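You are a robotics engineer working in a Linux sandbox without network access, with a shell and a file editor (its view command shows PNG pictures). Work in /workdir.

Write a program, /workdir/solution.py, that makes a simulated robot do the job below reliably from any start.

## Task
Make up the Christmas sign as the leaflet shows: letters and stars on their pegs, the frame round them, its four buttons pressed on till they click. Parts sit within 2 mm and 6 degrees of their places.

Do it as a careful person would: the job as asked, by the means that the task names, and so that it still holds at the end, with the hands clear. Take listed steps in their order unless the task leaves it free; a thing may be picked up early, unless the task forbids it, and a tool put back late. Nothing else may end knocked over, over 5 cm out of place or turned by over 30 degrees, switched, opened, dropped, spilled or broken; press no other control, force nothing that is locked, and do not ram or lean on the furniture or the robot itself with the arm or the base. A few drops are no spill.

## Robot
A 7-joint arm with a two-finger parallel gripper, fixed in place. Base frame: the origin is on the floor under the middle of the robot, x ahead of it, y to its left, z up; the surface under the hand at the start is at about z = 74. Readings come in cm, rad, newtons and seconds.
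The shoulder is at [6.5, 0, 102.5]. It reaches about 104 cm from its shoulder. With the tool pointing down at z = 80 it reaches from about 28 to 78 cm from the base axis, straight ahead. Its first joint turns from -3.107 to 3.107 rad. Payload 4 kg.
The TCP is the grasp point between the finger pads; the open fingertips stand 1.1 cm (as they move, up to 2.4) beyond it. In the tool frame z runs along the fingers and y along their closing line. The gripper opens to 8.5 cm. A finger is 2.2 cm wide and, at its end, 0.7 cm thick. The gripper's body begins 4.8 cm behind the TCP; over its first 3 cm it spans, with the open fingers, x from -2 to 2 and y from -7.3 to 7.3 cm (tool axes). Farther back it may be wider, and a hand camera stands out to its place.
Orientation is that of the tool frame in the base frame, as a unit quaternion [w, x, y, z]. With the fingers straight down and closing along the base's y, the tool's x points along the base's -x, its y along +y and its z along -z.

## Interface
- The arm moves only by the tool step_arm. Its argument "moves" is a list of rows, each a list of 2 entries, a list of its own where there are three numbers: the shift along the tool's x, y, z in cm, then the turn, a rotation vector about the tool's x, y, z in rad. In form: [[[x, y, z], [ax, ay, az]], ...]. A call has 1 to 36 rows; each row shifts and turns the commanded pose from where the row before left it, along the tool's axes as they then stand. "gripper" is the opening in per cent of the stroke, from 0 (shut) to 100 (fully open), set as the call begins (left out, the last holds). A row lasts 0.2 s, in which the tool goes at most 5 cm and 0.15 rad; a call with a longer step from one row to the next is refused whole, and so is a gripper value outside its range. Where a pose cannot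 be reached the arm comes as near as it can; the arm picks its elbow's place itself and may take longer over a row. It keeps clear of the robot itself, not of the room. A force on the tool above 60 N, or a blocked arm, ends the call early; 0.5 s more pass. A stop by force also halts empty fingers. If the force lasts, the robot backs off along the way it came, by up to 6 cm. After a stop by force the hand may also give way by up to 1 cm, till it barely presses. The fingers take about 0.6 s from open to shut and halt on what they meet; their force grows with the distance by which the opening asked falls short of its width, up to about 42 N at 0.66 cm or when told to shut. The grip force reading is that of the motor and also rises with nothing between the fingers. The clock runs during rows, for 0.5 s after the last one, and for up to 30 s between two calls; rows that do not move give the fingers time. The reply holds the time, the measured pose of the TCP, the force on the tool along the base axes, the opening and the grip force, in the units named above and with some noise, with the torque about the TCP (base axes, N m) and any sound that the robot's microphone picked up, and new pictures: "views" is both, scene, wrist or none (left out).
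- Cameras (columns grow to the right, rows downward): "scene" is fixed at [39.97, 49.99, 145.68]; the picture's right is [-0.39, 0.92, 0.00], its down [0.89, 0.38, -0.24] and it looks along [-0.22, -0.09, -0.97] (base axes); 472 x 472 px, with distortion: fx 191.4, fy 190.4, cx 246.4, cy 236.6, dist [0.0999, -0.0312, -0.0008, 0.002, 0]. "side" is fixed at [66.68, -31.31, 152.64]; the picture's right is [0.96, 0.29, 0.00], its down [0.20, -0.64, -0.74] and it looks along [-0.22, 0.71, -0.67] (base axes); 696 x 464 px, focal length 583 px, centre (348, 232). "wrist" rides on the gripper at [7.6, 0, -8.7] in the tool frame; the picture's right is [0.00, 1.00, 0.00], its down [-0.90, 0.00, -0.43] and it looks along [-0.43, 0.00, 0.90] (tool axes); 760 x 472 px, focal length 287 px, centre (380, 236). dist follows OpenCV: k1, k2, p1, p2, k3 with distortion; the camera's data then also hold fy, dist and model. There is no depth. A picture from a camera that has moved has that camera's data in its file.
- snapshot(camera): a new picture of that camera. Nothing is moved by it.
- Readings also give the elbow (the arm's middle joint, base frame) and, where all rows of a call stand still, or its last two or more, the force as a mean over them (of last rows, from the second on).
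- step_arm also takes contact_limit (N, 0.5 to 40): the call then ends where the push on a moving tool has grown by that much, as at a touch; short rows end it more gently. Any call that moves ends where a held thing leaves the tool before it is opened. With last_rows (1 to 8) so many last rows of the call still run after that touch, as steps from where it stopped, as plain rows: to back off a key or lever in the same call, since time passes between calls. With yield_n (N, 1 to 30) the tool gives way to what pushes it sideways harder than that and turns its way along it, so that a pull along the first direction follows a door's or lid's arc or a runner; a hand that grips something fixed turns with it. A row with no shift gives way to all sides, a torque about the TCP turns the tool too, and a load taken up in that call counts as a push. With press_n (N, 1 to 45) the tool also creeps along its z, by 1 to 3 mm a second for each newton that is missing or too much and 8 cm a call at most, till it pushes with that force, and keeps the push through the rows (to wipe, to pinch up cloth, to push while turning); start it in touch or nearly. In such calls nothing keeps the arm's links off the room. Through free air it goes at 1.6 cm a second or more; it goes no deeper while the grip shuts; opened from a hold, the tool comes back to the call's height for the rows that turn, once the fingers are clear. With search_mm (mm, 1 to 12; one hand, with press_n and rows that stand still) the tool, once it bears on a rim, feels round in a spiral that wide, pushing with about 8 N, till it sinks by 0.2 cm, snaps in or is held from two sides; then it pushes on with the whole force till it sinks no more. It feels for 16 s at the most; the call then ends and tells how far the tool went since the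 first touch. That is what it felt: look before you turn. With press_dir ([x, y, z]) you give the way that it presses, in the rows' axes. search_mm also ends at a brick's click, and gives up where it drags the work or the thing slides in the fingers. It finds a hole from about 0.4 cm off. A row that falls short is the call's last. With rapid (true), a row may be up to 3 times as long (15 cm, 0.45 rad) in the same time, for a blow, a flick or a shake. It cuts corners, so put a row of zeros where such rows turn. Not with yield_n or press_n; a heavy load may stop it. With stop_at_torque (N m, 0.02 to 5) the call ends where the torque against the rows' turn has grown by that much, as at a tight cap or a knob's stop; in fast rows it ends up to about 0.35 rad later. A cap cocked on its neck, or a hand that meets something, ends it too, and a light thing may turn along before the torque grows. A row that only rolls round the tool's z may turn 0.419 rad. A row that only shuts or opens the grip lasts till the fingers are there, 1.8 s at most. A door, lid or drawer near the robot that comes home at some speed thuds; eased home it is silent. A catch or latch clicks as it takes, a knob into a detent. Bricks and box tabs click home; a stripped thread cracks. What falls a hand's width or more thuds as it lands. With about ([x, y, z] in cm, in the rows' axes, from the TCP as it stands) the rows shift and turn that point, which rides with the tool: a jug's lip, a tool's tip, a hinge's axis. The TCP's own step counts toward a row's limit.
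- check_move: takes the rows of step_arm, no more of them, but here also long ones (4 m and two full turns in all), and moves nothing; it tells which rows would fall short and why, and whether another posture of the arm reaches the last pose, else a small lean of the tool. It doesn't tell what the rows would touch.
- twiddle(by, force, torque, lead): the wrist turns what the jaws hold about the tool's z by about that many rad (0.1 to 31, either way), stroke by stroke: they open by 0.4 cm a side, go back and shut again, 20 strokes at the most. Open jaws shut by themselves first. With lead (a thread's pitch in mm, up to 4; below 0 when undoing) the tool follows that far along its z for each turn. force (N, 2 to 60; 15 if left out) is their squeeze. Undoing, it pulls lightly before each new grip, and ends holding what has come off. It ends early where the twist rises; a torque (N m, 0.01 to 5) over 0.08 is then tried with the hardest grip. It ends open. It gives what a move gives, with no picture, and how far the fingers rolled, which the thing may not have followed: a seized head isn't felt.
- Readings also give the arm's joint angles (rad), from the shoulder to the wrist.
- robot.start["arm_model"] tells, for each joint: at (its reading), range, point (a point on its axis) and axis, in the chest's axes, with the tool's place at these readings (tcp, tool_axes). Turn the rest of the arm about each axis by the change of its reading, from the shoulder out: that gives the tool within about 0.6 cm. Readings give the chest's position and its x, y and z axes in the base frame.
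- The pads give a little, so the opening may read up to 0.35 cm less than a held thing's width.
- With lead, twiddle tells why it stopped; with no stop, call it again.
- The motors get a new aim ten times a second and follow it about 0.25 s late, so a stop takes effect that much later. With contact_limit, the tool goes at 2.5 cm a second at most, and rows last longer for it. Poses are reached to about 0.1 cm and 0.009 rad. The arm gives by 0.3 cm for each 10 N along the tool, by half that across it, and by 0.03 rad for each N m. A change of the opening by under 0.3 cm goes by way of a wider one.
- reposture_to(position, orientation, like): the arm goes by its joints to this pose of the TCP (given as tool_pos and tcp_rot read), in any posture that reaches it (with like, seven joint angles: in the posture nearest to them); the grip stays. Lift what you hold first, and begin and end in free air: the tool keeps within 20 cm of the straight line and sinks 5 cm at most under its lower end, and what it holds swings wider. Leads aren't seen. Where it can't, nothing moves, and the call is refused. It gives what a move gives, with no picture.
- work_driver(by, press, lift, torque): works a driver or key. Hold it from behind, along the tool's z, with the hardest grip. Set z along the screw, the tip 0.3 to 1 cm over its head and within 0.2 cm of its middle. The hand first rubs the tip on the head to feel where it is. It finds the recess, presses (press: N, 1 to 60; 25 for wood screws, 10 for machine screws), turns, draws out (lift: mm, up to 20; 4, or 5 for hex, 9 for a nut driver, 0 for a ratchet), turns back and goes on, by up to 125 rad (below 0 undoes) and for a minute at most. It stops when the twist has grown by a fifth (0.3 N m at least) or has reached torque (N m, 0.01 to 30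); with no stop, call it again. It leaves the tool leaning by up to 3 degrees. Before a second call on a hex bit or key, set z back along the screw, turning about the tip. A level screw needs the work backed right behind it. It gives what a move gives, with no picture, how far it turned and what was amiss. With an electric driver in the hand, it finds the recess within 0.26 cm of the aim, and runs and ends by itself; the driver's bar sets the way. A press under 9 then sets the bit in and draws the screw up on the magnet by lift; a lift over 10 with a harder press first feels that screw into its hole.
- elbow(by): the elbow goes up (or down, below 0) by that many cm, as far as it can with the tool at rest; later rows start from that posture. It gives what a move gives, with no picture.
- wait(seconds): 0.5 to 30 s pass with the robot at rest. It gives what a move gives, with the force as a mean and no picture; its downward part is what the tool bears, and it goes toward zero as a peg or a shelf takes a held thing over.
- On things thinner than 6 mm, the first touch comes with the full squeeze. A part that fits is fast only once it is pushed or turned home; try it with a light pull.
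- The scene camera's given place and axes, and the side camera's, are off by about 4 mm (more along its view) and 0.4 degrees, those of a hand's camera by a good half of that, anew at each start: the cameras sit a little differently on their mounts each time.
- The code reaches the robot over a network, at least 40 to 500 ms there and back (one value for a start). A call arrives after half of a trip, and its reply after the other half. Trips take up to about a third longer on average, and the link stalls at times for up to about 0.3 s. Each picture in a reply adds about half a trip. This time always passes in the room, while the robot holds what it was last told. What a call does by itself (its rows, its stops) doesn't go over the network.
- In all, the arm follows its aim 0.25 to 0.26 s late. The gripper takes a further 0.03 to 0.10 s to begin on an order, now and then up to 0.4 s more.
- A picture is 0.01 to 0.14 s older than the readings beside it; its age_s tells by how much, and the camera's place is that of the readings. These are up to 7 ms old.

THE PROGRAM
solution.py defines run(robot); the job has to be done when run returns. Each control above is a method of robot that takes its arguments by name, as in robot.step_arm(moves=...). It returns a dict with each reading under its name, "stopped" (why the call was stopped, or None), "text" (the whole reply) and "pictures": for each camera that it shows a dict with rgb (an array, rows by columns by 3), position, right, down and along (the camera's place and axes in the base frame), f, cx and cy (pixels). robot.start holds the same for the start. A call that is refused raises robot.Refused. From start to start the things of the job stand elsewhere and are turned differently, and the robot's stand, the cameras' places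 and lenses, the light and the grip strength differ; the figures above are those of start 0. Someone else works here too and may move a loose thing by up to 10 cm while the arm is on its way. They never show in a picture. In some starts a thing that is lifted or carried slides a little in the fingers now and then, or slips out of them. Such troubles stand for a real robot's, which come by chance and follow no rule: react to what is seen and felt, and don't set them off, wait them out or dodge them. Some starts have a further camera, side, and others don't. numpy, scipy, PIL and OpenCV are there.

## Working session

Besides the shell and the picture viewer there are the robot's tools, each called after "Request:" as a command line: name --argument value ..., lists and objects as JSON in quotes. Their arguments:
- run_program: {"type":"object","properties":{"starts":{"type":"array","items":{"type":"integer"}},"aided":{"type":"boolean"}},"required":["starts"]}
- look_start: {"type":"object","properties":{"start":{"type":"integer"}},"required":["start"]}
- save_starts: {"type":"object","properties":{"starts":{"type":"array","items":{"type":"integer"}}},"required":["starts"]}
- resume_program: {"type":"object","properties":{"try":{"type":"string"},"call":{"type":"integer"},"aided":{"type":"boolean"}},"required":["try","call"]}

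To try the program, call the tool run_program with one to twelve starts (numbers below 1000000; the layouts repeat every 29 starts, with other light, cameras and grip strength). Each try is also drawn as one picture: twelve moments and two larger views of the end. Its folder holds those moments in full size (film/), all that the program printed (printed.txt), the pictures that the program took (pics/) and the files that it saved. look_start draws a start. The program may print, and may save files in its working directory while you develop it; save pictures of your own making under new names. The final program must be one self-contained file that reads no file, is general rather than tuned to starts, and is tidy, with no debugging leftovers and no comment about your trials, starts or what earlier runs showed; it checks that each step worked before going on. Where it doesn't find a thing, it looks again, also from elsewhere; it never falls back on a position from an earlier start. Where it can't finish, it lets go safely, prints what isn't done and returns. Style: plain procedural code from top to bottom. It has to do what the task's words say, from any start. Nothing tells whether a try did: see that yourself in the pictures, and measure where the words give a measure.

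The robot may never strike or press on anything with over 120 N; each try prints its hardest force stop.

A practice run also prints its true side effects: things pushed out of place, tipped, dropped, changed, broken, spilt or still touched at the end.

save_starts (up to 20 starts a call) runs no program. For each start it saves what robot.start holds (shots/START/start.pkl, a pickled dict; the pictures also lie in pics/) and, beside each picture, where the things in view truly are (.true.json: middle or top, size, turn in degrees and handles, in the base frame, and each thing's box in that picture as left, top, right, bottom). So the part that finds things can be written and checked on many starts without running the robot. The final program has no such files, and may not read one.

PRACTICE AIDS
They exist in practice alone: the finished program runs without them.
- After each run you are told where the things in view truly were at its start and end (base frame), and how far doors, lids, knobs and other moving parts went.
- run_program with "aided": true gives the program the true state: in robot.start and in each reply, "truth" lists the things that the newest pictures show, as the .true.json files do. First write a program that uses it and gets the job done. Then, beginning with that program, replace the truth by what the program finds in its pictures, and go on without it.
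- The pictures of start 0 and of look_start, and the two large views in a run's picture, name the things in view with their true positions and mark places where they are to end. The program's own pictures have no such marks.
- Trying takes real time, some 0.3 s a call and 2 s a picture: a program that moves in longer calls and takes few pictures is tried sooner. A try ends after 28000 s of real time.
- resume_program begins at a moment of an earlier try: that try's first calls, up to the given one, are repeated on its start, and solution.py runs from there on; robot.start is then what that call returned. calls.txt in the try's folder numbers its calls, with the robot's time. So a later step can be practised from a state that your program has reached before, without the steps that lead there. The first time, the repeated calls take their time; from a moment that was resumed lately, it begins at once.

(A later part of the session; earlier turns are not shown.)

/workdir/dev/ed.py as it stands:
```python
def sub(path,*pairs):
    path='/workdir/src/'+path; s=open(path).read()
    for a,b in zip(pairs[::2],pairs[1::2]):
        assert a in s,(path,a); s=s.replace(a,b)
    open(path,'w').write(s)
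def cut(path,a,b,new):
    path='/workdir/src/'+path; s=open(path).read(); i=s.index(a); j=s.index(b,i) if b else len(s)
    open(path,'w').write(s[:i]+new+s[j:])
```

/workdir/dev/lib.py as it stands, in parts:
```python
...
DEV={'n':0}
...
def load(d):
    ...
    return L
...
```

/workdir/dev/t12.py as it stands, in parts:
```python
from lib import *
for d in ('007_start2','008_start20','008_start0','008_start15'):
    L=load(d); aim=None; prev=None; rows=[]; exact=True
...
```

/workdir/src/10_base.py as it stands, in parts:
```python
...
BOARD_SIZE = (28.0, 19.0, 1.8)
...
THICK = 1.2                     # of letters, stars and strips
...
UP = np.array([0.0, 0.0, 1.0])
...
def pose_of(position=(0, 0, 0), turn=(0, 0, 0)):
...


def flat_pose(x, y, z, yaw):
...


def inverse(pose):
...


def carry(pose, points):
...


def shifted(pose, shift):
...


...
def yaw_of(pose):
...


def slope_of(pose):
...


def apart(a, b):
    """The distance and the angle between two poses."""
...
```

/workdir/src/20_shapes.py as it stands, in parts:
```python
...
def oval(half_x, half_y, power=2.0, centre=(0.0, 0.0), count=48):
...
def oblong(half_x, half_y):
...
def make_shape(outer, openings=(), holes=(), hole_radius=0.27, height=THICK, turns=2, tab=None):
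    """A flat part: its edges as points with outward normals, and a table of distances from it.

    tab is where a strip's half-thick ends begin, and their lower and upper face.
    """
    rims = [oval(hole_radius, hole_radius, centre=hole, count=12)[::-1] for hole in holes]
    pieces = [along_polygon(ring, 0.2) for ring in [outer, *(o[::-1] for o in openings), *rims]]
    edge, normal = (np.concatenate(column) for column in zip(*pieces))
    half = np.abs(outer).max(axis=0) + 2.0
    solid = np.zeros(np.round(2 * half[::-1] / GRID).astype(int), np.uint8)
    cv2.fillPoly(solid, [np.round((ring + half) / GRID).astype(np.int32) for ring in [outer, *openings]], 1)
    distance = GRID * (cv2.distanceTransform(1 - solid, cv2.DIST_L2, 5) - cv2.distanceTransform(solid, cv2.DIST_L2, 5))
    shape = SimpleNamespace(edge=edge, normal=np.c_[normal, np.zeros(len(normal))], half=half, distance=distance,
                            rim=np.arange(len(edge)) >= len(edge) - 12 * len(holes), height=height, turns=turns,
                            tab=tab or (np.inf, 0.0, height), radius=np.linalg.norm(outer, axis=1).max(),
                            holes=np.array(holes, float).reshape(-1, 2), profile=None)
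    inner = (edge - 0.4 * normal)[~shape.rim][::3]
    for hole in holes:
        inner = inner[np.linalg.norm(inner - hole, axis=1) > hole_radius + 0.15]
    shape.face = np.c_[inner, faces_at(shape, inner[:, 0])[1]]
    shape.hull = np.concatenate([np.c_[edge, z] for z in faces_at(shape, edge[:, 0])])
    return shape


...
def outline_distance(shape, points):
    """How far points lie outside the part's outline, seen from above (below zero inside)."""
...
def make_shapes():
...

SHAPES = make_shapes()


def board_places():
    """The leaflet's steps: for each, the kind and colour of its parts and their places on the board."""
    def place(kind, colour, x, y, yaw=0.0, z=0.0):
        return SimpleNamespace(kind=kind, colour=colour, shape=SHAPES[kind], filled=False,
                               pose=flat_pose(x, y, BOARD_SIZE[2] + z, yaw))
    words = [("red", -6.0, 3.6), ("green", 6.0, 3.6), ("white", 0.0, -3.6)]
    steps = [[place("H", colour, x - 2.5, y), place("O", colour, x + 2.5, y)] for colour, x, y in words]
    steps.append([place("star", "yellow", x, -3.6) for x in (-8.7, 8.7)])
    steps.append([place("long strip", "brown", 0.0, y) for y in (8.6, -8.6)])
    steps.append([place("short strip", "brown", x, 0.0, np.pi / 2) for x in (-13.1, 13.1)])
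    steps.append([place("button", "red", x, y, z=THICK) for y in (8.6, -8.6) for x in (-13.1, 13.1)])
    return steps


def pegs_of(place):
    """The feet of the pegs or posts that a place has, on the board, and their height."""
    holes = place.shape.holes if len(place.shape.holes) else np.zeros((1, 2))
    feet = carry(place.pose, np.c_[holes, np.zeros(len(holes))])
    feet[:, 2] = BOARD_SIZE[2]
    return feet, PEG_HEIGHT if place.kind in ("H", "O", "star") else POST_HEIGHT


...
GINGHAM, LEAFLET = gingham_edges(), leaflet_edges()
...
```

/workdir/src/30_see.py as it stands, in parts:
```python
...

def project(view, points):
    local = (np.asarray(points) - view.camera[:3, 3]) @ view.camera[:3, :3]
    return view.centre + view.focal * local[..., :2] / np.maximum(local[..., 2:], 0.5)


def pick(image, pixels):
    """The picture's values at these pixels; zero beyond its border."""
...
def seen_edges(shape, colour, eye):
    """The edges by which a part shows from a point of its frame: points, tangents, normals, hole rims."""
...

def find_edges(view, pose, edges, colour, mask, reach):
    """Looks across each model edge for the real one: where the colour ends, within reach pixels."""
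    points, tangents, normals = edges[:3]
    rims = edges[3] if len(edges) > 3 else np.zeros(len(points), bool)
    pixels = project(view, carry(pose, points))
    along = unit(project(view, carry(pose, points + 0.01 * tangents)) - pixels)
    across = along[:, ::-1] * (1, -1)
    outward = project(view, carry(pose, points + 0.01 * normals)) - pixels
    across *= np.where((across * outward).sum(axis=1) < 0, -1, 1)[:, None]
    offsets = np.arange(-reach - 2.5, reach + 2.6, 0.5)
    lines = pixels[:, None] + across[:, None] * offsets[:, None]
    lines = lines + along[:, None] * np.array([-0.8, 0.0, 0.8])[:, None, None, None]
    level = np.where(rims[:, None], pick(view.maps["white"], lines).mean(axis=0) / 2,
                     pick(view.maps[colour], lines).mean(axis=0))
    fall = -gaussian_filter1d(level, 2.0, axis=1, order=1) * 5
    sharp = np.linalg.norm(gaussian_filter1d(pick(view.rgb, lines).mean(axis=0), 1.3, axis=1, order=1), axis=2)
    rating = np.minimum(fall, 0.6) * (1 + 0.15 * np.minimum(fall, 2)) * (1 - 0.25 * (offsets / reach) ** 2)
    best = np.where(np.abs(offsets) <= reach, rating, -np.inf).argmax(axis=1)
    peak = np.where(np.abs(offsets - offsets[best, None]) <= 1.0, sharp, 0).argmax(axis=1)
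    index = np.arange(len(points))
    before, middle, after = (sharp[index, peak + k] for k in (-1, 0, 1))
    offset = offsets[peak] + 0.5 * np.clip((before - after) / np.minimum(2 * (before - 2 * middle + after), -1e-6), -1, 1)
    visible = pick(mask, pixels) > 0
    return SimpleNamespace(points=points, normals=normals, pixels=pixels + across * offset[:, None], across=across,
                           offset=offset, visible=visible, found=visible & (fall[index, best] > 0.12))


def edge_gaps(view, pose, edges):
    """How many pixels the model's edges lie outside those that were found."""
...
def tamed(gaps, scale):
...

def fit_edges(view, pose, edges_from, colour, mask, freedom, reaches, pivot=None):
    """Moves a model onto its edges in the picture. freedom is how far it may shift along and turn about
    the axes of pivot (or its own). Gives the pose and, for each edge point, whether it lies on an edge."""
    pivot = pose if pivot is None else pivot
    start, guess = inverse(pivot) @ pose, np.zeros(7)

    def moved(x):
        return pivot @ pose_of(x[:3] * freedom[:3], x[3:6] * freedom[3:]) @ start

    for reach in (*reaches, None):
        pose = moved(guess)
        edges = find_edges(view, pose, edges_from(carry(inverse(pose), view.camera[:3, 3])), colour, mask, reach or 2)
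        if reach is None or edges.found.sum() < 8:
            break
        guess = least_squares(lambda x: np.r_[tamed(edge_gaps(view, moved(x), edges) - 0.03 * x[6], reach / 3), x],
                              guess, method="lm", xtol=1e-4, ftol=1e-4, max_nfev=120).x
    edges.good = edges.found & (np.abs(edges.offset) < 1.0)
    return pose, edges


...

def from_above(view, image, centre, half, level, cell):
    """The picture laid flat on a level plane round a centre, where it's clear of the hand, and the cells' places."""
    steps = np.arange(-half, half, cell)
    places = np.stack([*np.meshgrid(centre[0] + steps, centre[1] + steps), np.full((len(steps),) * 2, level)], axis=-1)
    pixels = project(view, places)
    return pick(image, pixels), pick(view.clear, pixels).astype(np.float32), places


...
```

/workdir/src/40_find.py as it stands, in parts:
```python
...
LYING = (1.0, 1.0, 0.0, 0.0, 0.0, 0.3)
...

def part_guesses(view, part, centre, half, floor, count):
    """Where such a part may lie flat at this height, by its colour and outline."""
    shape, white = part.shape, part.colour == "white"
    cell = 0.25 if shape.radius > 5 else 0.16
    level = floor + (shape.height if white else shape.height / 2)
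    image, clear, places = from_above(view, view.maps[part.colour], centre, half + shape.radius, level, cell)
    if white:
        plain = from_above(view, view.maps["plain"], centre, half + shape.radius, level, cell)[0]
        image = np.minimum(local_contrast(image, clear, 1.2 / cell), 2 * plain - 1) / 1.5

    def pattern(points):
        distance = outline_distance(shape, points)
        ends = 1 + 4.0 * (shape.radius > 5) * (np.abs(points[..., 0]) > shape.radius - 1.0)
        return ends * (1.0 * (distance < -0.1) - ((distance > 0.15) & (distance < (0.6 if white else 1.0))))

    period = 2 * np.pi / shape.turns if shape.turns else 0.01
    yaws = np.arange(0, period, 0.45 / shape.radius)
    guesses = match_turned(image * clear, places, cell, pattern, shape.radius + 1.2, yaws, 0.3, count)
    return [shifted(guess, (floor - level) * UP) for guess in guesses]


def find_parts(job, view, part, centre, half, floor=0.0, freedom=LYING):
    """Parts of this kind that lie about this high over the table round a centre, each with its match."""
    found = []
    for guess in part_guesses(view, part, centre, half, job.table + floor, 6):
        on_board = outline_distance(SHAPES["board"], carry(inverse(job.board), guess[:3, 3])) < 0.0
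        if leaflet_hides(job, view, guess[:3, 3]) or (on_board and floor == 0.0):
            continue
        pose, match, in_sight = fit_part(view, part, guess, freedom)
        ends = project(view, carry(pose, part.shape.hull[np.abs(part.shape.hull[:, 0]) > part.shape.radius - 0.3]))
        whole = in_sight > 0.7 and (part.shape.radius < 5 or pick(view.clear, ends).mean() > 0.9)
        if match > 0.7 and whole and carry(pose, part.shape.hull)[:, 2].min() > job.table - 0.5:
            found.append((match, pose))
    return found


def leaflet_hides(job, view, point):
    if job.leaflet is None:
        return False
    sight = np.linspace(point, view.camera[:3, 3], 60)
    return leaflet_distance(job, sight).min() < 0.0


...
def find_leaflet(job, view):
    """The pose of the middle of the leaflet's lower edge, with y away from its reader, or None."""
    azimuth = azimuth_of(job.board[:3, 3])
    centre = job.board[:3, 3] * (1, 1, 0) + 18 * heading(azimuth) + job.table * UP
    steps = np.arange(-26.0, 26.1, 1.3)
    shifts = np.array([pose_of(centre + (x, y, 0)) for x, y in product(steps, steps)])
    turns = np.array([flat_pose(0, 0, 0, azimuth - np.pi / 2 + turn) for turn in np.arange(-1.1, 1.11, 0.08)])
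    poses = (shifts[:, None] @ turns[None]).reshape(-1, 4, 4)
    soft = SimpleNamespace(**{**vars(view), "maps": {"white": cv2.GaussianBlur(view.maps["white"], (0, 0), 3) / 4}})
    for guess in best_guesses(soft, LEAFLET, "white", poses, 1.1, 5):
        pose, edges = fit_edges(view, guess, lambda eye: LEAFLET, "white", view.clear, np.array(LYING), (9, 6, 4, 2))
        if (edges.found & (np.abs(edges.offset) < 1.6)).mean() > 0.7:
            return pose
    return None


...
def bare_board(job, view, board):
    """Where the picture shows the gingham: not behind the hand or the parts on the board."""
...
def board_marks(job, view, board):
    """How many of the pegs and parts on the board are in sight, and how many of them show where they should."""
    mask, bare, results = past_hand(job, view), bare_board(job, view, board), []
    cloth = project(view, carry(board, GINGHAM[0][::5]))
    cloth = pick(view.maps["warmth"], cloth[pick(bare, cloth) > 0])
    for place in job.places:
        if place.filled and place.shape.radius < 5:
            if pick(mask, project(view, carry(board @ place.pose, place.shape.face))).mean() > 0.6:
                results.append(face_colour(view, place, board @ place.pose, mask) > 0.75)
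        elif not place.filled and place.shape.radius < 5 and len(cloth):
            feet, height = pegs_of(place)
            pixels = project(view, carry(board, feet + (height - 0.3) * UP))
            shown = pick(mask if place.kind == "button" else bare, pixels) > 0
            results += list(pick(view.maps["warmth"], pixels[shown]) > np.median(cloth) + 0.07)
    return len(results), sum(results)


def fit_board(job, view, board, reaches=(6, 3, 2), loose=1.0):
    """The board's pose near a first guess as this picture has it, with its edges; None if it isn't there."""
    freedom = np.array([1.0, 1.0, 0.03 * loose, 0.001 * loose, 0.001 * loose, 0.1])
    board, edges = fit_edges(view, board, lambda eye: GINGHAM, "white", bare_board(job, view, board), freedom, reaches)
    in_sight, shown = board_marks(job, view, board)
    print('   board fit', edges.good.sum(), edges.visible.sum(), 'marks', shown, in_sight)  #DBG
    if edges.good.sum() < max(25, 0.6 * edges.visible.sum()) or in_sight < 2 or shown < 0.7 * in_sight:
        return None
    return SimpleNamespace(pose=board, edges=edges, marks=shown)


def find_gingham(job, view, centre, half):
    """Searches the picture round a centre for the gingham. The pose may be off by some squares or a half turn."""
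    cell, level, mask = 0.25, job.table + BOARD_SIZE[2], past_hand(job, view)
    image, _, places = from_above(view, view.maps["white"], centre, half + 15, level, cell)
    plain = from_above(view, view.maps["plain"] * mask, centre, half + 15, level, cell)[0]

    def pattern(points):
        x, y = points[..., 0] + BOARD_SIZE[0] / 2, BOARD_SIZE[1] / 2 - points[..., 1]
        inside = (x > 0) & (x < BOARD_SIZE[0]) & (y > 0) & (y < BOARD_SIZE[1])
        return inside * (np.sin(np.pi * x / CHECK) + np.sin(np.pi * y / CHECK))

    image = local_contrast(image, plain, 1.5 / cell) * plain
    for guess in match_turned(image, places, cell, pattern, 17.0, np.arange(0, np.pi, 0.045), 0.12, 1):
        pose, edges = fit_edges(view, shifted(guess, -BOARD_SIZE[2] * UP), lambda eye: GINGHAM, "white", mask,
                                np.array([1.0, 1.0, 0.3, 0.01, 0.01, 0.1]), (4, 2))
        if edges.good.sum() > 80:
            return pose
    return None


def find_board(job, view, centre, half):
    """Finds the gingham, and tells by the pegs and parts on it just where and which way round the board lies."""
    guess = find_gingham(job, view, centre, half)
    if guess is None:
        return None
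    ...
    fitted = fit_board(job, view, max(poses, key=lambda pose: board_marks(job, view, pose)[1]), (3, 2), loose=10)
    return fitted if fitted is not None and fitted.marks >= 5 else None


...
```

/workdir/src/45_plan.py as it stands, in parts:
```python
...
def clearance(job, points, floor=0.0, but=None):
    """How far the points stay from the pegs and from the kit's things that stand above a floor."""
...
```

View /tmp/a.png

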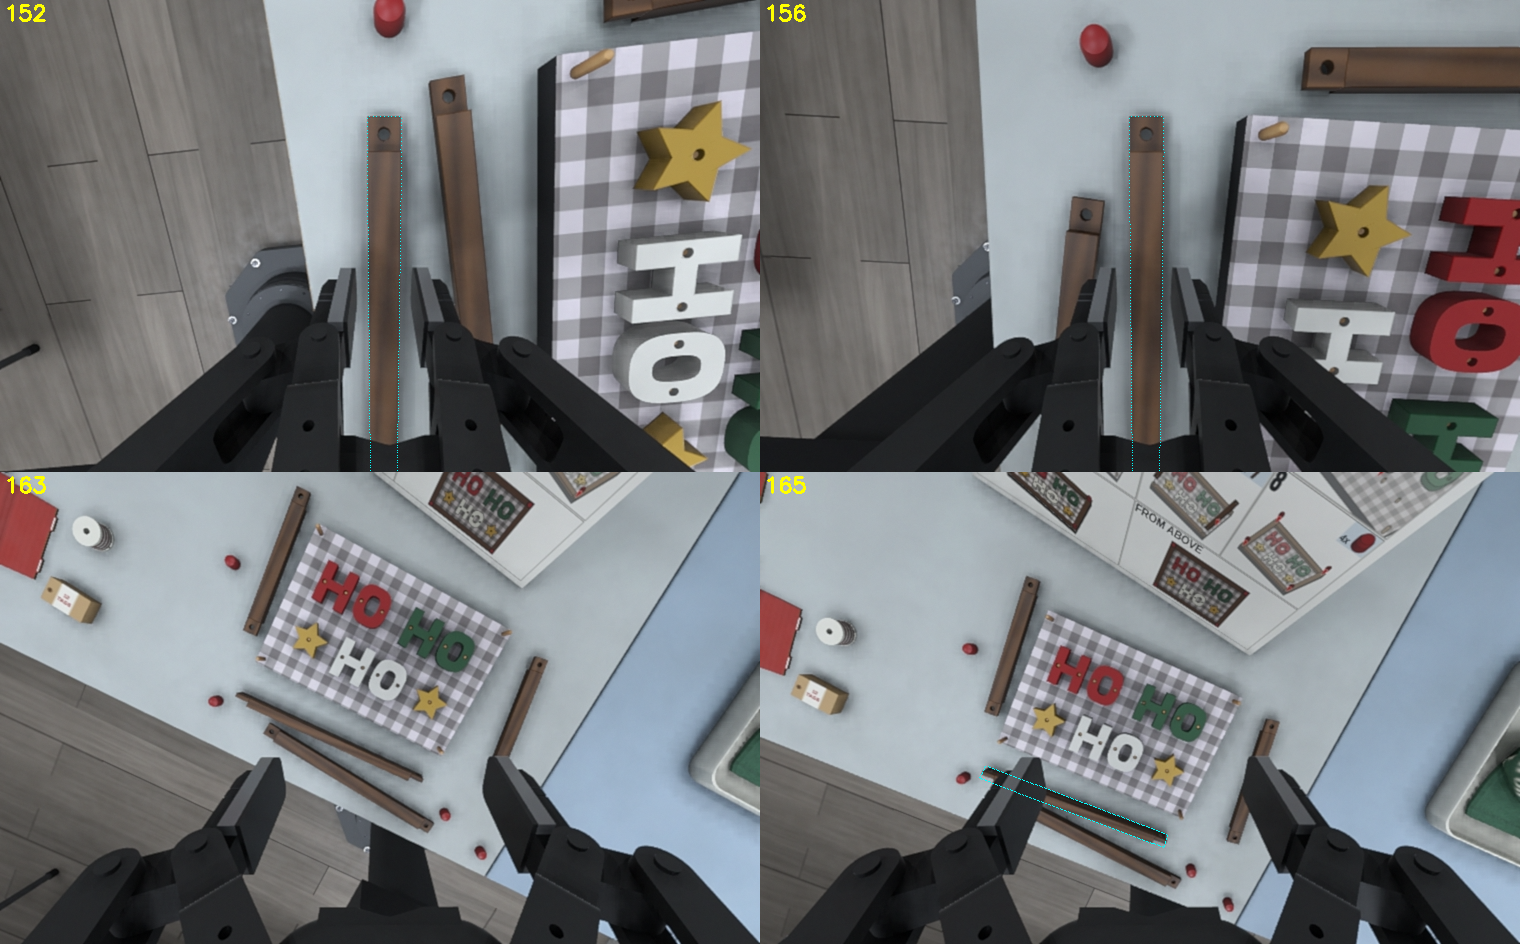

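```bash
cd /workdir && cp -r src /tmp/src_008 && cd dev && python3 - <<'P'
from lib import *
L=load('008_start0'); print([k for k in L[21]], L[21]['mean force'], L[22]['mean force'])
from ed import *
# ---- shapes
sub('20_shapes.py',
'''                            holes=np.array(holes, float).reshape(-1, 2), profile=None)''',
'''                            holes=np.array(holes, float).reshape(-1, 2), profile=None, righting=None)''',
'''SHAPES = make_shapes()
''',
'''SHAPES = make_shapes()


def tipped_shapes(kind):
    """The shapes that a part has when it has tipped over, each with the turn that sets it up again."""
    upright, shapes = SHAPES[kind], []
    if upright.radius > 5:
        (start, low, high), end = upright.tab, upright.holes[1, 0] + 0.9
        corners = [(start, 0.0), (start, low), (end, low), (end, high), (start, high), (start, THICK)]
        right = np.array(list(dict.fromkeys(corners))) - (0, THICK / 2)
        shapes.append(make_shape(np.r_[right, right[::-1] * (-1, 1)], height=1.8, turns=1))
        shapes[0].righting = pose_of(turn=(0.8, 0, 0))
    if kind == "button":
        on_side = pose_of((-0.75, 0, 0.8), (0, np.pi / 2, 0))
        on_head = pose_of((0, 0, 1.47), (0, np.pi, 0))
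        for outline, height, lie in ((oblong(0.75, 0.8), 1.6, on_side), (oval(0.8, 0.8, count=24), 1.5, on_head)):
            shapes.append(make_shape(outline, height=height, turns=1))
            shapes[-1].profile, shapes[-1].righting = carry(lie, upright.profile), pose_of(turn=(0, -1.2, 0))
            shapes[-1].hull = shapes[-1].profile
    return shapes


TIPPED = {kind: tipped_shapes(kind) for kind in SHAPES}
''')
# ---- seeing
cut('30_see.py','def project(view','def project(view','''def masked(view, mask):
    """The same view with only what the mask leaves of it."""
    return SimpleNamespace(**{**vars(view), "clear": mask})


''')
sub('30_see.py','def find_edges(view, pose, edges, colour, mask, reach):','def find_edges(view, pose, edges, colour, reach):',
'visible = pick(mask, pixels) > 0\n','visible = pick(view.clear, pixels) > 0\n',
'''                           offset=offset, visible=visible, found=visible & (fall[index, best] > 0.12))''',
'''                           visible=visible, found=found, good=found & (np.abs(offset) < 1.0))''',
'''    return SimpleNamespace(points=points, normals=normals, pixels''','''    found = visible & (fall[index, best] > 0.12)
    return SimpleNamespace(points=points, normals=normals, pixels''')
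cut('30_see.py','def fit_edges(','def from_above(','''def fit_edges(views, pose, edges_from, colour, freedom, reaches, pivot=None):
    """Moves a model onto its edges in the pictures. freedom is how far it may shift along and turn about
    the axes of pivot (or its own). Gives the pose and the edges that were found in each picture."""
    pivot = pose if pivot is None else pivot
    start, guess = inverse(pivot) @ pose, np.zeros(7)

    def moved(x):
        return pivot @ pose_of(x[:3] * freedom[:3], x[3:6] * freedom[3:]) @ start

    def misfit(x, sightings, reach):
        gaps = np.concatenate([edge_gaps(view, moved(x), edges) for view, edges in zip(views, sightings)])
        return np.r_[tamed(gaps - 0.03 * x[6], reach / 3), x]

    for reach in (*reaches, None):
        pose = moved(guess)
        sightings = [find_edges(view, pose, edges_from(carry(inverse(pose), view.camera[:3, 3])), colour, reach or 2)
                     for view in views]
        if reach is None or sum(edges.found.sum() for edges in sightings) < 8:
            return pose, sightings
        guess = least_squares(misfit, guess, args=(sightings, reach), method="lm", xtol=1e-4, ftol=1e-4, max_nfev=120).x


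def fit_part(views, part, pose, freedom, reaches=(5, 3, 2), pivot=None):
    """The part's pose near a first guess, how well it matches there (0 to 1) and the share of it in sight."""
    pose, sightings = fit_edges(views, pose, lambda eye: seen_edges(part.shape, part.colour, eye), part.colour,
                                freedom, reaches, pivot)
    matches = [match_in(view, part, pose, edges) for view, edges in zip(views, sightings) if edges.visible.sum() >= 12]
    if not matches:
        return pose, 0.0, 0.0
    return pose, np.mean(matches), np.concatenate([edges.visible for edges in sightings]).mean()


def match_in(view, part, pose, edges):
    """The share of the part's edges that a picture bears out; a side that is missing or a wrong colour spoil it."""
    sides = np.round(np.arctan2(edges.normals[:, 1], edges.normals[:, 0]) / (np.pi / 2)).astype(int) % 4
    worst = min((edges.good[edges.visible & (sides == k)].mean() for k in range(4)
                 if (edges.visible & (sides == k)).sum() > 4), default=0.0)
    return min(edges.good[edges.visible].mean(), worst + 0.35, face_colour(view, part, pose) + 0.2)


def face_colour(view, part, pose):
    """The share of the part's upper face that has its colour in the picture."""
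    pixels = project(view, carry(pose, part.shape.face))
    pixels = pixels[pick(view.clear, pixels) > 0]
    if len(pixels) < 3:
        return 0.0
    level = pick(view.maps[part.colour], pixels)
    if part.colour != "white":
        return (level > 0.35).mean()
    even = (np.abs(level - np.median(level)) < 0.5) & (level > np.percentile(view.maps["white"][::8, ::8], 70) - 2.0)
    return (even & (pick(view.maps["plain"], pixels) > 0.5)).mean()


def best_guesses(view, edges, colour, poses, width, count):
    """Of many poses, those at which the colour changes most across the model's edges."""
    points, normals = edges[0], edges[2]
    keep = np.linspace(0, len(points) - 1, min(len(points), 70)).astype(int)
    pair = np.stack([points[keep] - width * normals[keep], points[keep] + width * normals[keep]])
    ratings = []
    for batch in np.array_split(poses, len(poses) // 3000 + 1):
        pixels = project(view, np.einsum("hij,spj->shpi", batch[:, :3, :3], pair) + batch[None, :, None, :3, 3])
        inner, outer = pick(view.maps[colour], pixels)
        ratings.append((np.clip(inner - outer, -1, 1) * pick(view.clear, pixels).min(axis=0)).mean(axis=1))
    return poses[np.argsort(-np.concatenate(ratings))[:count]]


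''')
# ---- finding
cut('40_find.py','LYING = ','def part_guesses','''LYING = np.array([1.0, 1.0, 0.0, 0.0, 0.0, 0.3])
FALLEN = np.array([1.0, 1.0, 0.7, 0.2, 0.2, 0.3])
SEATED = np.array([0.05, 0.05, 0.5, 0.03, 0.03, 0.03])
GRIPPED = np.array([0.1, 0.1, 0.02, 0.004, 0.004, 0.05])
SLID = np.array([0.5, 0.1, 0.5, 0.02, 0.2, 0.1])


''')
cut('40_find.py','def find_parts(','def leaflet_hides(','''def over_board(job, pose):
    return outline_distance(SHAPES["board"], carry(inverse(job.board), pose[:3, 3])) < 0.0


def find_parts(job, view, part):
    """Parts of this kind that lie flat on the table, each with its match."""
    found = []
    for guess in part_guesses(view, part, view.camera[:3, 3], 36, job.table, 6):
        if leaflet_hides(job, view, guess[:3, 3]) or over_board(job, guess):
            continue
        pose, match, in_sight = fit_part([view], part, guess, LYING)
        ends = project(view, carry(pose, part.shape.hull[np.abs(part.shape.hull[:, 0]) > part.shape.radius - 0.3]))
        if match > 0.7 and in_sight > 0.7 and (part.shape.radius < 5 or pick(view.clear, ends).mean() > 0.9):
            found.append((match, pose))
    return found


def overlap(shape, pose, other_shape, other_pose):
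    """Whether two sightings claim the same spot."""
    return min(outline_distance(shape, carry(inverse(pose), other_pose[:3, 3])),
               outline_distance(other_shape, carry(inverse(other_pose), pose[:3, 3])),
               np.linalg.norm((pose - other_pose)[:2, 3]) - 1.2) < 0.2


def accounted_for(job, part, pose):
    """Whether a sighting is only one of the parts that are known already."""
    known = [(other, other.pose) for other in job.loose] + [(p, job.board @ p.pose) for p in job.places if p.filled]
    middles = carry(pose, part.shape.face)
    return any(other.colour == part.colour and (outline_distance(other.shape, carry(inverse(at), middles)) < 0.35).mean() > 0.6
               for other, at in known)


def ways_to_lie(job, eye, kind, guess):
    """The shapes, poses and freedoms with which a part seen at a guess may lie, on the table or on other things."""
    sight = (eye - guess[:3, 3]) / (eye[2] - guess[2, 3])
    for floor, freedom in ((0.0, LYING), (0.8, FALLEN), (BOARD_SIZE[2], LYING), (2.6, FALLEN)):
        pose = shifted(guess, sight * (job.table + floor - guess[2, 3]))
        foot = carry(pose, SHAPES[kind].edge @ np.eye(2, 3)) - (floor - 0.5) * UP
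        if (clearance(job, foot) < 0.8 if floor else not over_board(job, pose)):
            yield SHAPES[kind], pose, freedom
            turns = 2 if SHAPES[kind].turns else 8
            for shape, turn in product(TIPPED[kind], np.arange(turns) * 2 * np.pi / turns):
                yield shape, pose @ flat_pose(0, 0, 0, turn), freedom


def find_stray(job, views, place, centre, half):
    """The best sighting round a centre of a further part for this place, however it lies, or None."""
    best, guesses = None, []
    for view in views:
        for guess in part_guesses(view, place, centre, half, job.table + 1.0, 6):
            if (leaflet_hides(job, view, guess[:3, 3]) or accounted_for(job, place, guess)
                    or any(np.linalg.norm((guess - other)[:3, 3]) < 0.7 for other in guesses)):
                continue
            guesses.append(guess)
            for shape, start, freedom in ways_to_lie(job, view.camera[:3, 3], place.kind, guess):
                part = SimpleNamespace(kind=place.kind, colour=place.colour, shape=shape, fresh=True)
                part.pose, match, in_sight = fit_part(views, part, start, freedom, (7, 4, 2))
                part.rating = match - 0.06 * (freedom is FALLEN) - 0.02 * (shape.righting is not None)
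                if DEV.get('verbose'): print('      ', shape is SHAPES[place.kind], start[:3, 3].round(1), part.pose[:3, 3].round(1), round(yaw_of(part.pose), 2), round(slope_of(part.pose), 2), round(part.rating, 2), round(in_sight, 2))  #DBG
                if (in_sight > 0.6 and part.rating > (0.5 if best is None else best.rating)
                        and carry(part.pose, shape.hull)[:, 2].min() > job.table - 0.4
                        and not accounted_for(job, part, part.pose)):
                    best = part
    return best


''')
sub('40_find.py',
'''        pose, edges = fit_edges(view, guess, lambda eye: LEAFLET, "white", view.clear, np.array(LYING), (9, 6, 4, 2))
        if (edges.found & (np.abs(edges.offset) < 1.6)).mean() > 0.7:''',
'''        pose, (edges,) = fit_edges([view], guess, lambda eye: LEAFLET, "white", LYING, (9, 6, 4, 2))
        if (np.abs(edge_gaps(view, pose, edges)) < 1.6).sum() > 0.7 * len(edges.points):''',
'face_colour(view, place, board @ place.pose, mask)','face_colour(masked(view, mask), place, board @ place.pose)',
'''        pose, edges = fit_edges(view, shifted(guess, -BOARD_SIZE[2] * UP), lambda eye: GINGHAM, "white", mask,
                                np.array([1.0, 1.0, 0.3, 0.01, 0.01, 0.1]), (4, 2))''',
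'''        pose, (edges,) = fit_edges([masked(view, mask)], shifted(guess, -BOARD_SIZE[2] * UP), lambda eye: GINGHAM,
                                   "white", np.array([1.0, 1.0, 0.3, 0.01, 0.01, 0.1]), (4, 2))''')
cut('40_find.py','def fit_board(','def find_gingham(','''def fit_board(job, view, guess, reaches=(6, 3, 2), loose=1.0):
    """The board's pose near a first guess as this picture has it, with its edges; None if it isn't there."""
    freedom = np.array([1.0, 1.0, 0.03 * loose, 0.001 * loose, 0.001 * loose, 0.1])
    bare = masked(view, bare_board(job, view, guess))
    board, (edges,) = fit_edges([bare], guess, lambda eye: GINGHAM, "white", freedom, reaches)
    in_sight, shown = board_marks(job, view, board)
    print('   board fit', edges.good.sum(), edges.visible.sum(), 'marks', shown, in_sight)  #DBG
    needed = 0.4 * (in_sight - 1) if apart(guess, board)[0] < 0.3 else max(0.7 * in_sight, 2)
    if edges.good.sum() < max(25, 0.6 * edges.visible.sum()) or shown < needed:
        return None
    return SimpleNamespace(pose=board, edges=edges, marks=shown)


''')
P
```

```text
Traceback (most recent call last):
  File "<stdin>", line 2, in <module>
KeyError: 'mean force'
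```

```bash
cd /workdir/dev && python3 - <<'P'
from lib import *
L=load('008_start0'); print([k for k in L[22]]); print(L[22]['text']); print(L[20]['text'][-200:])
P
```

```text
['stopped', 'text', 't', 'tool_pos', 'tcp_rot', 'contact_force', 'mean force', 'torque', 'opening', 'grip_force', 'joint angles', 'elbow', "joints allow a turn about the tool's z of", 'chest position', 'chest axes', 'call', 'tag']
t: 114.5
tool_pos: [62.95, 15.55, 76.41]
tcp_rot: [0.001, 0.898, 0.441, 0.0]
contact_force: [-0.5, -0.6, 2.6]
mean force: [-0.19, 0.15, 1.16]
torque: [0.0, 0.02, 0.0]
opening: 4.98
grip_force: 41.9
joint angles: [0.363, 0.956, 0.194, 1.29, -0.199, 0.913, 0.784]
elbow: [38.19, 11.43, 126.61]
joints allow a turn about the tool's z of: [4.363, -2.967]
chest position: [0.01, -0.02, 102.49]
chest axes: [[1.0, 0.0, 0.0001], [0.0, 1.0, 0.0], [-0.0001, 0.0, 1.0]]
3, 0.784]
elbow: [37.65, 11.43, 127.83]
joints allow a turn about the tool's z of: [4.363, -2.967]
chest position: [0.02, -0.02, 102.49]
chest axes: [[1.0, 0.0, 0.0], [0.0, 1.0, 0.0], [0.0, 0.0, 1.0]]
```

```bash
ls -t /tmp/bash_jobs.*/ | head -3; d=$(ls -td /tmp/bash_jobs.*/* | sed -n 3p); ls $d; grep -l "tipped_shapes" -r /tmp/bash_jobs.* 2>/dev/null | head
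```

```text
86d16876d07e
build.sh
dev
pics
runs
shots
solution.py
src
start0
```

```bash
cd /workdir/dev && cat > /tmp/e1.py <<'P'
from ed import *
# ---- shapes
sub('20_shapes.py',
'''                            holes=np.array(holes, float).reshape(-1, 2), profile=None)''',
'''                            holes=np.array(holes, float).reshape(-1, 2), profile=None, righting=None)''',
'''SHAPES = make_shapes()
''',
'''SHAPES = make_shapes()


def tipped_shapes(kind):
    """The shapes that a part has when it has tipped over, each with the turn that sets it up again."""
    upright, shapes = SHAPES[kind], []
    if kind.endswith("strip"):
        (start, low, high), end = upright.tab, upright.holes[1, 0] + 0.9
        corners = [(start, 0.0), (start, low), (end, low), (end, high), (start, high), (start, THICK)]
        right = np.array(list(dict.fromkeys(corners))) - (0, THICK / 2)
        shapes.append(make_shape(np.r_[right, right[::-1] * (-1, 1)], height=1.8, turns=1))
        shapes[0].righting = pose_of(turn=(0.8, 0, 0))
    if kind == "button":
        on_side = pose_of((-0.75, 0, 0.8), (0, np.pi / 2, 0))
        on_head = pose_of((0, 0, 1.47), (0, np.pi, 0))
        for outline, height, lie in ((oblong(0.75, 0.8), 1.6, on_side), (oval(0.8, 0.8, count=24), 1.5, on_head)):
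            shape = make_shape(outline, height=height, turns=1)
            shape.profile = shape.hull = carry(lie, upright.profile)
            shape.righting = pose_of(turn=(0, -1.2, 0))
            shapes.append(shape)
    return shapes


TIPPED = {kind: tipped_shapes(kind) for kind in SHAPES}
''')
# ---- seeing
cut('30_see.py','def project(view','def project(view','''def masked(view, mask):
    """The same view with only what the mask leaves of it."""
    return SimpleNamespace(**{**vars(view), "clear": mask})


''')
sub('30_see.py','def find_edges(view, pose, edges, colour, mask, reach):','def find_edges(view, pose, edges, colour, reach):',
'visible = pick(mask, pixels) > 0\n','visible = pick(view.clear, pixels) > 0\n',
'''                           offset=offset, visible=visible, found=visible & (fall[index, best] > 0.12))''',
'''                           visible=visible, found=found, good=found & (np.abs(offset) < 1.0))''',
'''    return SimpleNamespace(points=points, normals=normals, pixels''','''    found = visible & (fall[index, best] > 0.12)
    return SimpleNamespace(points=points, normals=normals, pixels''')
cut('30_see.py','def fit_edges(','def from_above(','''def fit_edges(views, pose, edges_from, colour, freedom, reaches, pivot=None):
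    """Moves a model onto its edges in the pictures. freedom is how far it may shift along and turn about
    the axes of pivot (or its own). Gives the pose and the edges that were found in each picture."""
    pivot = pose if pivot is None else pivot
    start, guess = inverse(pivot) @ pose, np.zeros(7)

    def moved(x):
        return pivot @ pose_of(x[:3] * freedom[:3], x[3:6] * freedom[3:]) @ start

    def misfit(x, sightings, reach):
        gaps = np.concatenate([edge_gaps(view, moved(x), edges) for view, edges in zip(views, sightings)])
        return np.r_[tamed(gaps - 0.03 * x[6], reach / 3), x]

    for reach in (*reaches, None):
        pose = moved(guess)
        sightings = [find_edges(view, pose, edges_from(carry(inverse(pose), view.camera[:3, 3])), colour, reach or 2)
                     for view in views]
        if reach is None or sum(edges.found.sum() for edges in sightings) < 8:
            return pose, sightings
        guess = least_squares(misfit, guess, args=(sightings, reach), method="lm", xtol=1e-4, ftol=1e-4, max_nfev=120).x


def fit_part(views, part, pose, freedom, reaches=(5, 3, 2), pivot=None):
    """The part's pose near a first guess, how well it matches there (0 to 1) and the share of it in sight."""
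    pose, sightings = fit_edges(views, pose, lambda eye: seen_edges(part.shape, part.colour, eye), part.colour,
                                freedom, reaches, pivot)
    matches = [match_in(view, part, pose, edges) for view, edges in zip(views, sightings) if edges.visible.sum() >= 12]
    if not matches:
        return pose, 0.0, 0.0
    return pose, np.mean(matches), np.concatenate([edges.visible for edges in sightings]).mean()


def match_in(view, part, pose, edges):
    """The share of the part's edges that a picture bears out; a side that is missing or a wrong colour spoil it."""
    sides = np.round(np.arctan2(edges.normals[:, 1], edges.normals[:, 0]) / (np.pi / 2)).astype(int) % 4
    worst = min((edges.good[edges.visible & (sides == k)].mean() for k in range(4)
                 if (edges.visible & (sides == k)).sum() > 4), default=0.0)
    return min(edges.good[edges.visible].mean(), worst + 0.35, face_colour(view, part, pose) + 0.2)


def face_colour(view, part, pose):
    """The share of the part's upper face that has its colour in the picture."""
    pixels = project(view, carry(pose, part.shape.face))
    pixels = pixels[pick(view.clear, pixels) > 0]
    if len(pixels) < 3:
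        return 0.0
    level = pick(view.maps[part.colour], pixels)
    if part.colour != "white":
        return (level > 0.35).mean()
    even = (np.abs(level - np.median(level)) < 0.5) & (level > np.percentile(view.maps["white"][::8, ::8], 70) - 2.0)
    return (even & (pick(view.maps["plain"], pixels) > 0.5)).mean()


def best_guesses(view, edges, colour, poses, width, count):
    """Of many poses, those at which the colour changes most across the model's edges."""
    points, normals = edges[0], edges[2]
    keep = np.linspace(0, len(points) - 1, min(len(points), 70)).astype(int)
    pair = np.stack([points[keep] - width * normals[keep], points[keep] + width * normals[keep]])
    ratings = []
    for batch in np.array_split(poses, len(poses) // 3000 + 1):
        pixels = project(view, np.einsum("hij,spj->shpi", batch[:, :3, :3], pair) + batch[None, :, None, :3, 3])
        inner, outer = pick(view.maps[colour], pixels)
        ratings.append((np.clip(inner - outer, -1, 1) * pick(view.clear, pixels).min(axis=0)).mean(axis=1))
    return poses[np.argsort(-np.concatenate(ratings))[:count]]


''')
# ---- finding
cut('40_find.py','LYING = ','def part_guesses','''LYING = np.array([1.0, 1.0, 0.0, 0.0, 0.0, 0.3])
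FALLEN = np.array([1.0, 1.0, 0.7, 0.2, 0.2, 0.3])
SEATED = np.array([0.05, 0.05, 0.5, 0.03, 0.03, 0.03])
GRIPPED = np.array([0.1, 0.1, 0.02, 0.004, 0.004, 0.05])
SLID = np.array([0.5, 0.1, 0.5, 0.02, 0.2, 0.1])


''')
cut('40_find.py','def find_parts(','def leaflet_hides(','''def over_board(job, pose):
    return outline_distance(SHAPES["board"], carry(inverse(job.board), pose[:3, 3])) < 0.0


def find_parts(job, view, part):
    """Parts of this kind that lie flat on the table, each with its match."""
    found = []
    for guess in part_guesses(view, part, view.camera[:3, 3], 36, job.table, 6):
        if leaflet_hides(job, view, guess[:3, 3]) or over_board(job, guess):
            continue
        pose, match, in_sight = fit_part([view], part, guess, LYING)
        ends = project(view, carry(pose, part.shape.hull[np.abs(part.shape.hull[:, 0]) > part.shape.radius - 0.3]))
        if match > 0.7 and in_sight > 0.7 and (part.shape.radius < 5 or pick(view.clear, ends).mean() > 0.9):
            found.append((match, pose))
    return found


def overlap(shape, pose, other_shape, other_pose):
    """Whether two sightings claim the same spot."""
    return min(outline_distance(shape, carry(inverse(pose), other_pose[:3, 3])),
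               outline_distance(other_shape, carry(inverse(other_pose), pose[:3, 3])),
               np.linalg.norm((pose - other_pose)[:2, 3]) - 1.2) < 0.2


def accounted_for(job, part, pose):
    """Whether a sighting is only one of the parts that are known already."""
    known = [(other, other.pose) for other in job.loose] + [(p, job.board @ p.pose) for p in job.places if p.filled]
    face = carry(pose, part.shape.face)
    return any((outline_distance(other.shape, carry(inverse(at), face)) < 0.35).mean() > 0.6
               for other, at in known if other.colour == part.colour)


def ways_to_lie(job, eye, kind, guess):
    """The shapes, poses and freedoms with which a part seen at a guess may lie, on the table or on other things."""
    sight = (eye - guess[:3, 3]) / (eye[2] - guess[2, 3])
    for floor, freedom in ((0.0, LYING), (0.8, FALLEN), (BOARD_SIZE[2], LYING), (2.6, FALLEN)):
        pose = shifted(guess, sight * (job.table + floor - guess[2, 3]))
        below = carry(pose, SHAPES[kind].edge @ np.eye(2, 3)) - (floor - 0.5) * UP
        if clearance(job, below) < 0.8 if floor else not over_board(job, pose):
            yield SHAPES[kind], pose, freedom
            turns = 2 if SHAPES[kind].turns else 8
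            for shape, turn in product(TIPPED[kind], np.arange(turns) * 2 * np.pi / turns):
                yield shape, pose @ flat_pose(0, 0, 0, turn), freedom


def find_stray(job, views, place, centre, half):
    """The best sighting round a centre of a further part for this place, however it lies, or None."""
    best, guesses = None, []
    for view in views:
        for guess in part_guesses(view, place, centre, half, job.table + 1.0, 6):
            if (leaflet_hides(job, view, guess[:3, 3]) or accounted_for(job, place, guess)
                    or any(np.linalg.norm((guess - other)[:3, 3]) < 0.7 for other in guesses)):
                continue
            guesses.append(guess)
            for shape, start, freedom in ways_to_lie(job, view.camera[:3, 3], place.kind, guess):
                part = SimpleNamespace(kind=place.kind, colour=place.colour, shape=shape, fresh=True)
                part.pose, match, in_sight = fit_part(views, part, start, freedom, (7, 4, 2))
                part.rating = match - 0.06 * (freedom is FALLEN) - 0.02 * (shape.righting is not None)
                if DEV.get('verbose'): print('      ', ([SHAPES[place.kind]] + TIPPED[place.kind]).index(shape) if 0 else shape.height, start[:3, 3].round(1), part.pose[:3, 3].round(1), round(yaw_of(part.pose), 2), round(slope_of(part.pose), 2), round(part.rating, 2), round(in_sight, 2))  #DBG
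                if (in_sight > 0.6 and part.rating > (0.5 if best is None else best.rating)
                        and carry(part.pose, shape.hull)[:, 2].min() > job.table - 0.4
                        and not accounted_for(job, part, part.pose)):
                    best = part
    return best


''')
sub('40_find.py',
'''        pose, edges = fit_edges(view, guess, lambda eye: LEAFLET, "white", view.clear, np.array(LYING), (9, 6, 4, 2))
        if (edges.found & (np.abs(edges.offset) < 1.6)).mean() > 0.7:''',
'''        pose, (edges,) = fit_edges([view], guess, lambda eye: LEAFLET, "white", LYING, (9, 6, 4, 2))
        if (np.abs(edge_gaps(view, pose, edges)) < 1.6).sum() > 0.7 * len(edges.points):''',
'face_colour(view, place, board @ place.pose, mask)','face_colour(masked(view, mask), place, board @ place.pose)',
'''        pose, edges = fit_edges(view, shifted(guess, -BOARD_SIZE[2] * UP), lambda eye: GINGHAM, "white", mask,
                                np.array([1.0, 1.0, 0.3, 0.01, 0.01, 0.1]), (4, 2))''',
'''        pose, (edges,) = fit_edges([masked(view, mask)], shifted(guess, -BOARD_SIZE[2] * UP), lambda eye: GINGHAM,
                                   "white", np.array([1.0, 1.0, 0.3, 0.01, 0.01, 0.1]), (4, 2))''')
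cut('40_find.py','def fit_board(','def find_gingham(','''def fit_board(job, view, guess, reaches=(6, 3, 2), loose=1.0):
    """The board's pose near a first guess as this picture has it, with its edges; None if it isn't there."""
    freedom = np.array([1.0, 1.0, 0.03 * loose, 0.001 * loose, 0.001 * loose, 0.1])
    bare = masked(view, bare_board(job, view, guess))
    board, (edges,) = fit_edges([bare], guess, lambda eye: GINGHAM, "white", freedom, reaches)
    in_sight, shown = board_marks(job, view, board)
    print('   board fit', edges.good.sum(), edges.visible.sum(), 'marks', shown, in_sight)  #DBG
    needed = 0.4 * (in_sight - 1) if apart(guess, board)[0] < 0.3 else max(0.7 * in_sight, 2)
    if edges.good.sum() < max(25, 0.6 * edges.visible.sum()) or shown < needed:
        return None
    return SimpleNamespace(pose=board, edges=edges, marks=shown)


''')
sub('40_find.py','return fitted if fitted is not None and fitted.marks >= 5 else None','return fitted if fitted is not None and fitted.marks >= max(5, 0.7 * fitted.in_sight) else None',
'edges=edges, marks=shown)','edges=edges, marks=shown, in_sight=in_sight)')
P
PYTHONPATH=. python3 /tmp/e1.py
```

```text
(no output)
```

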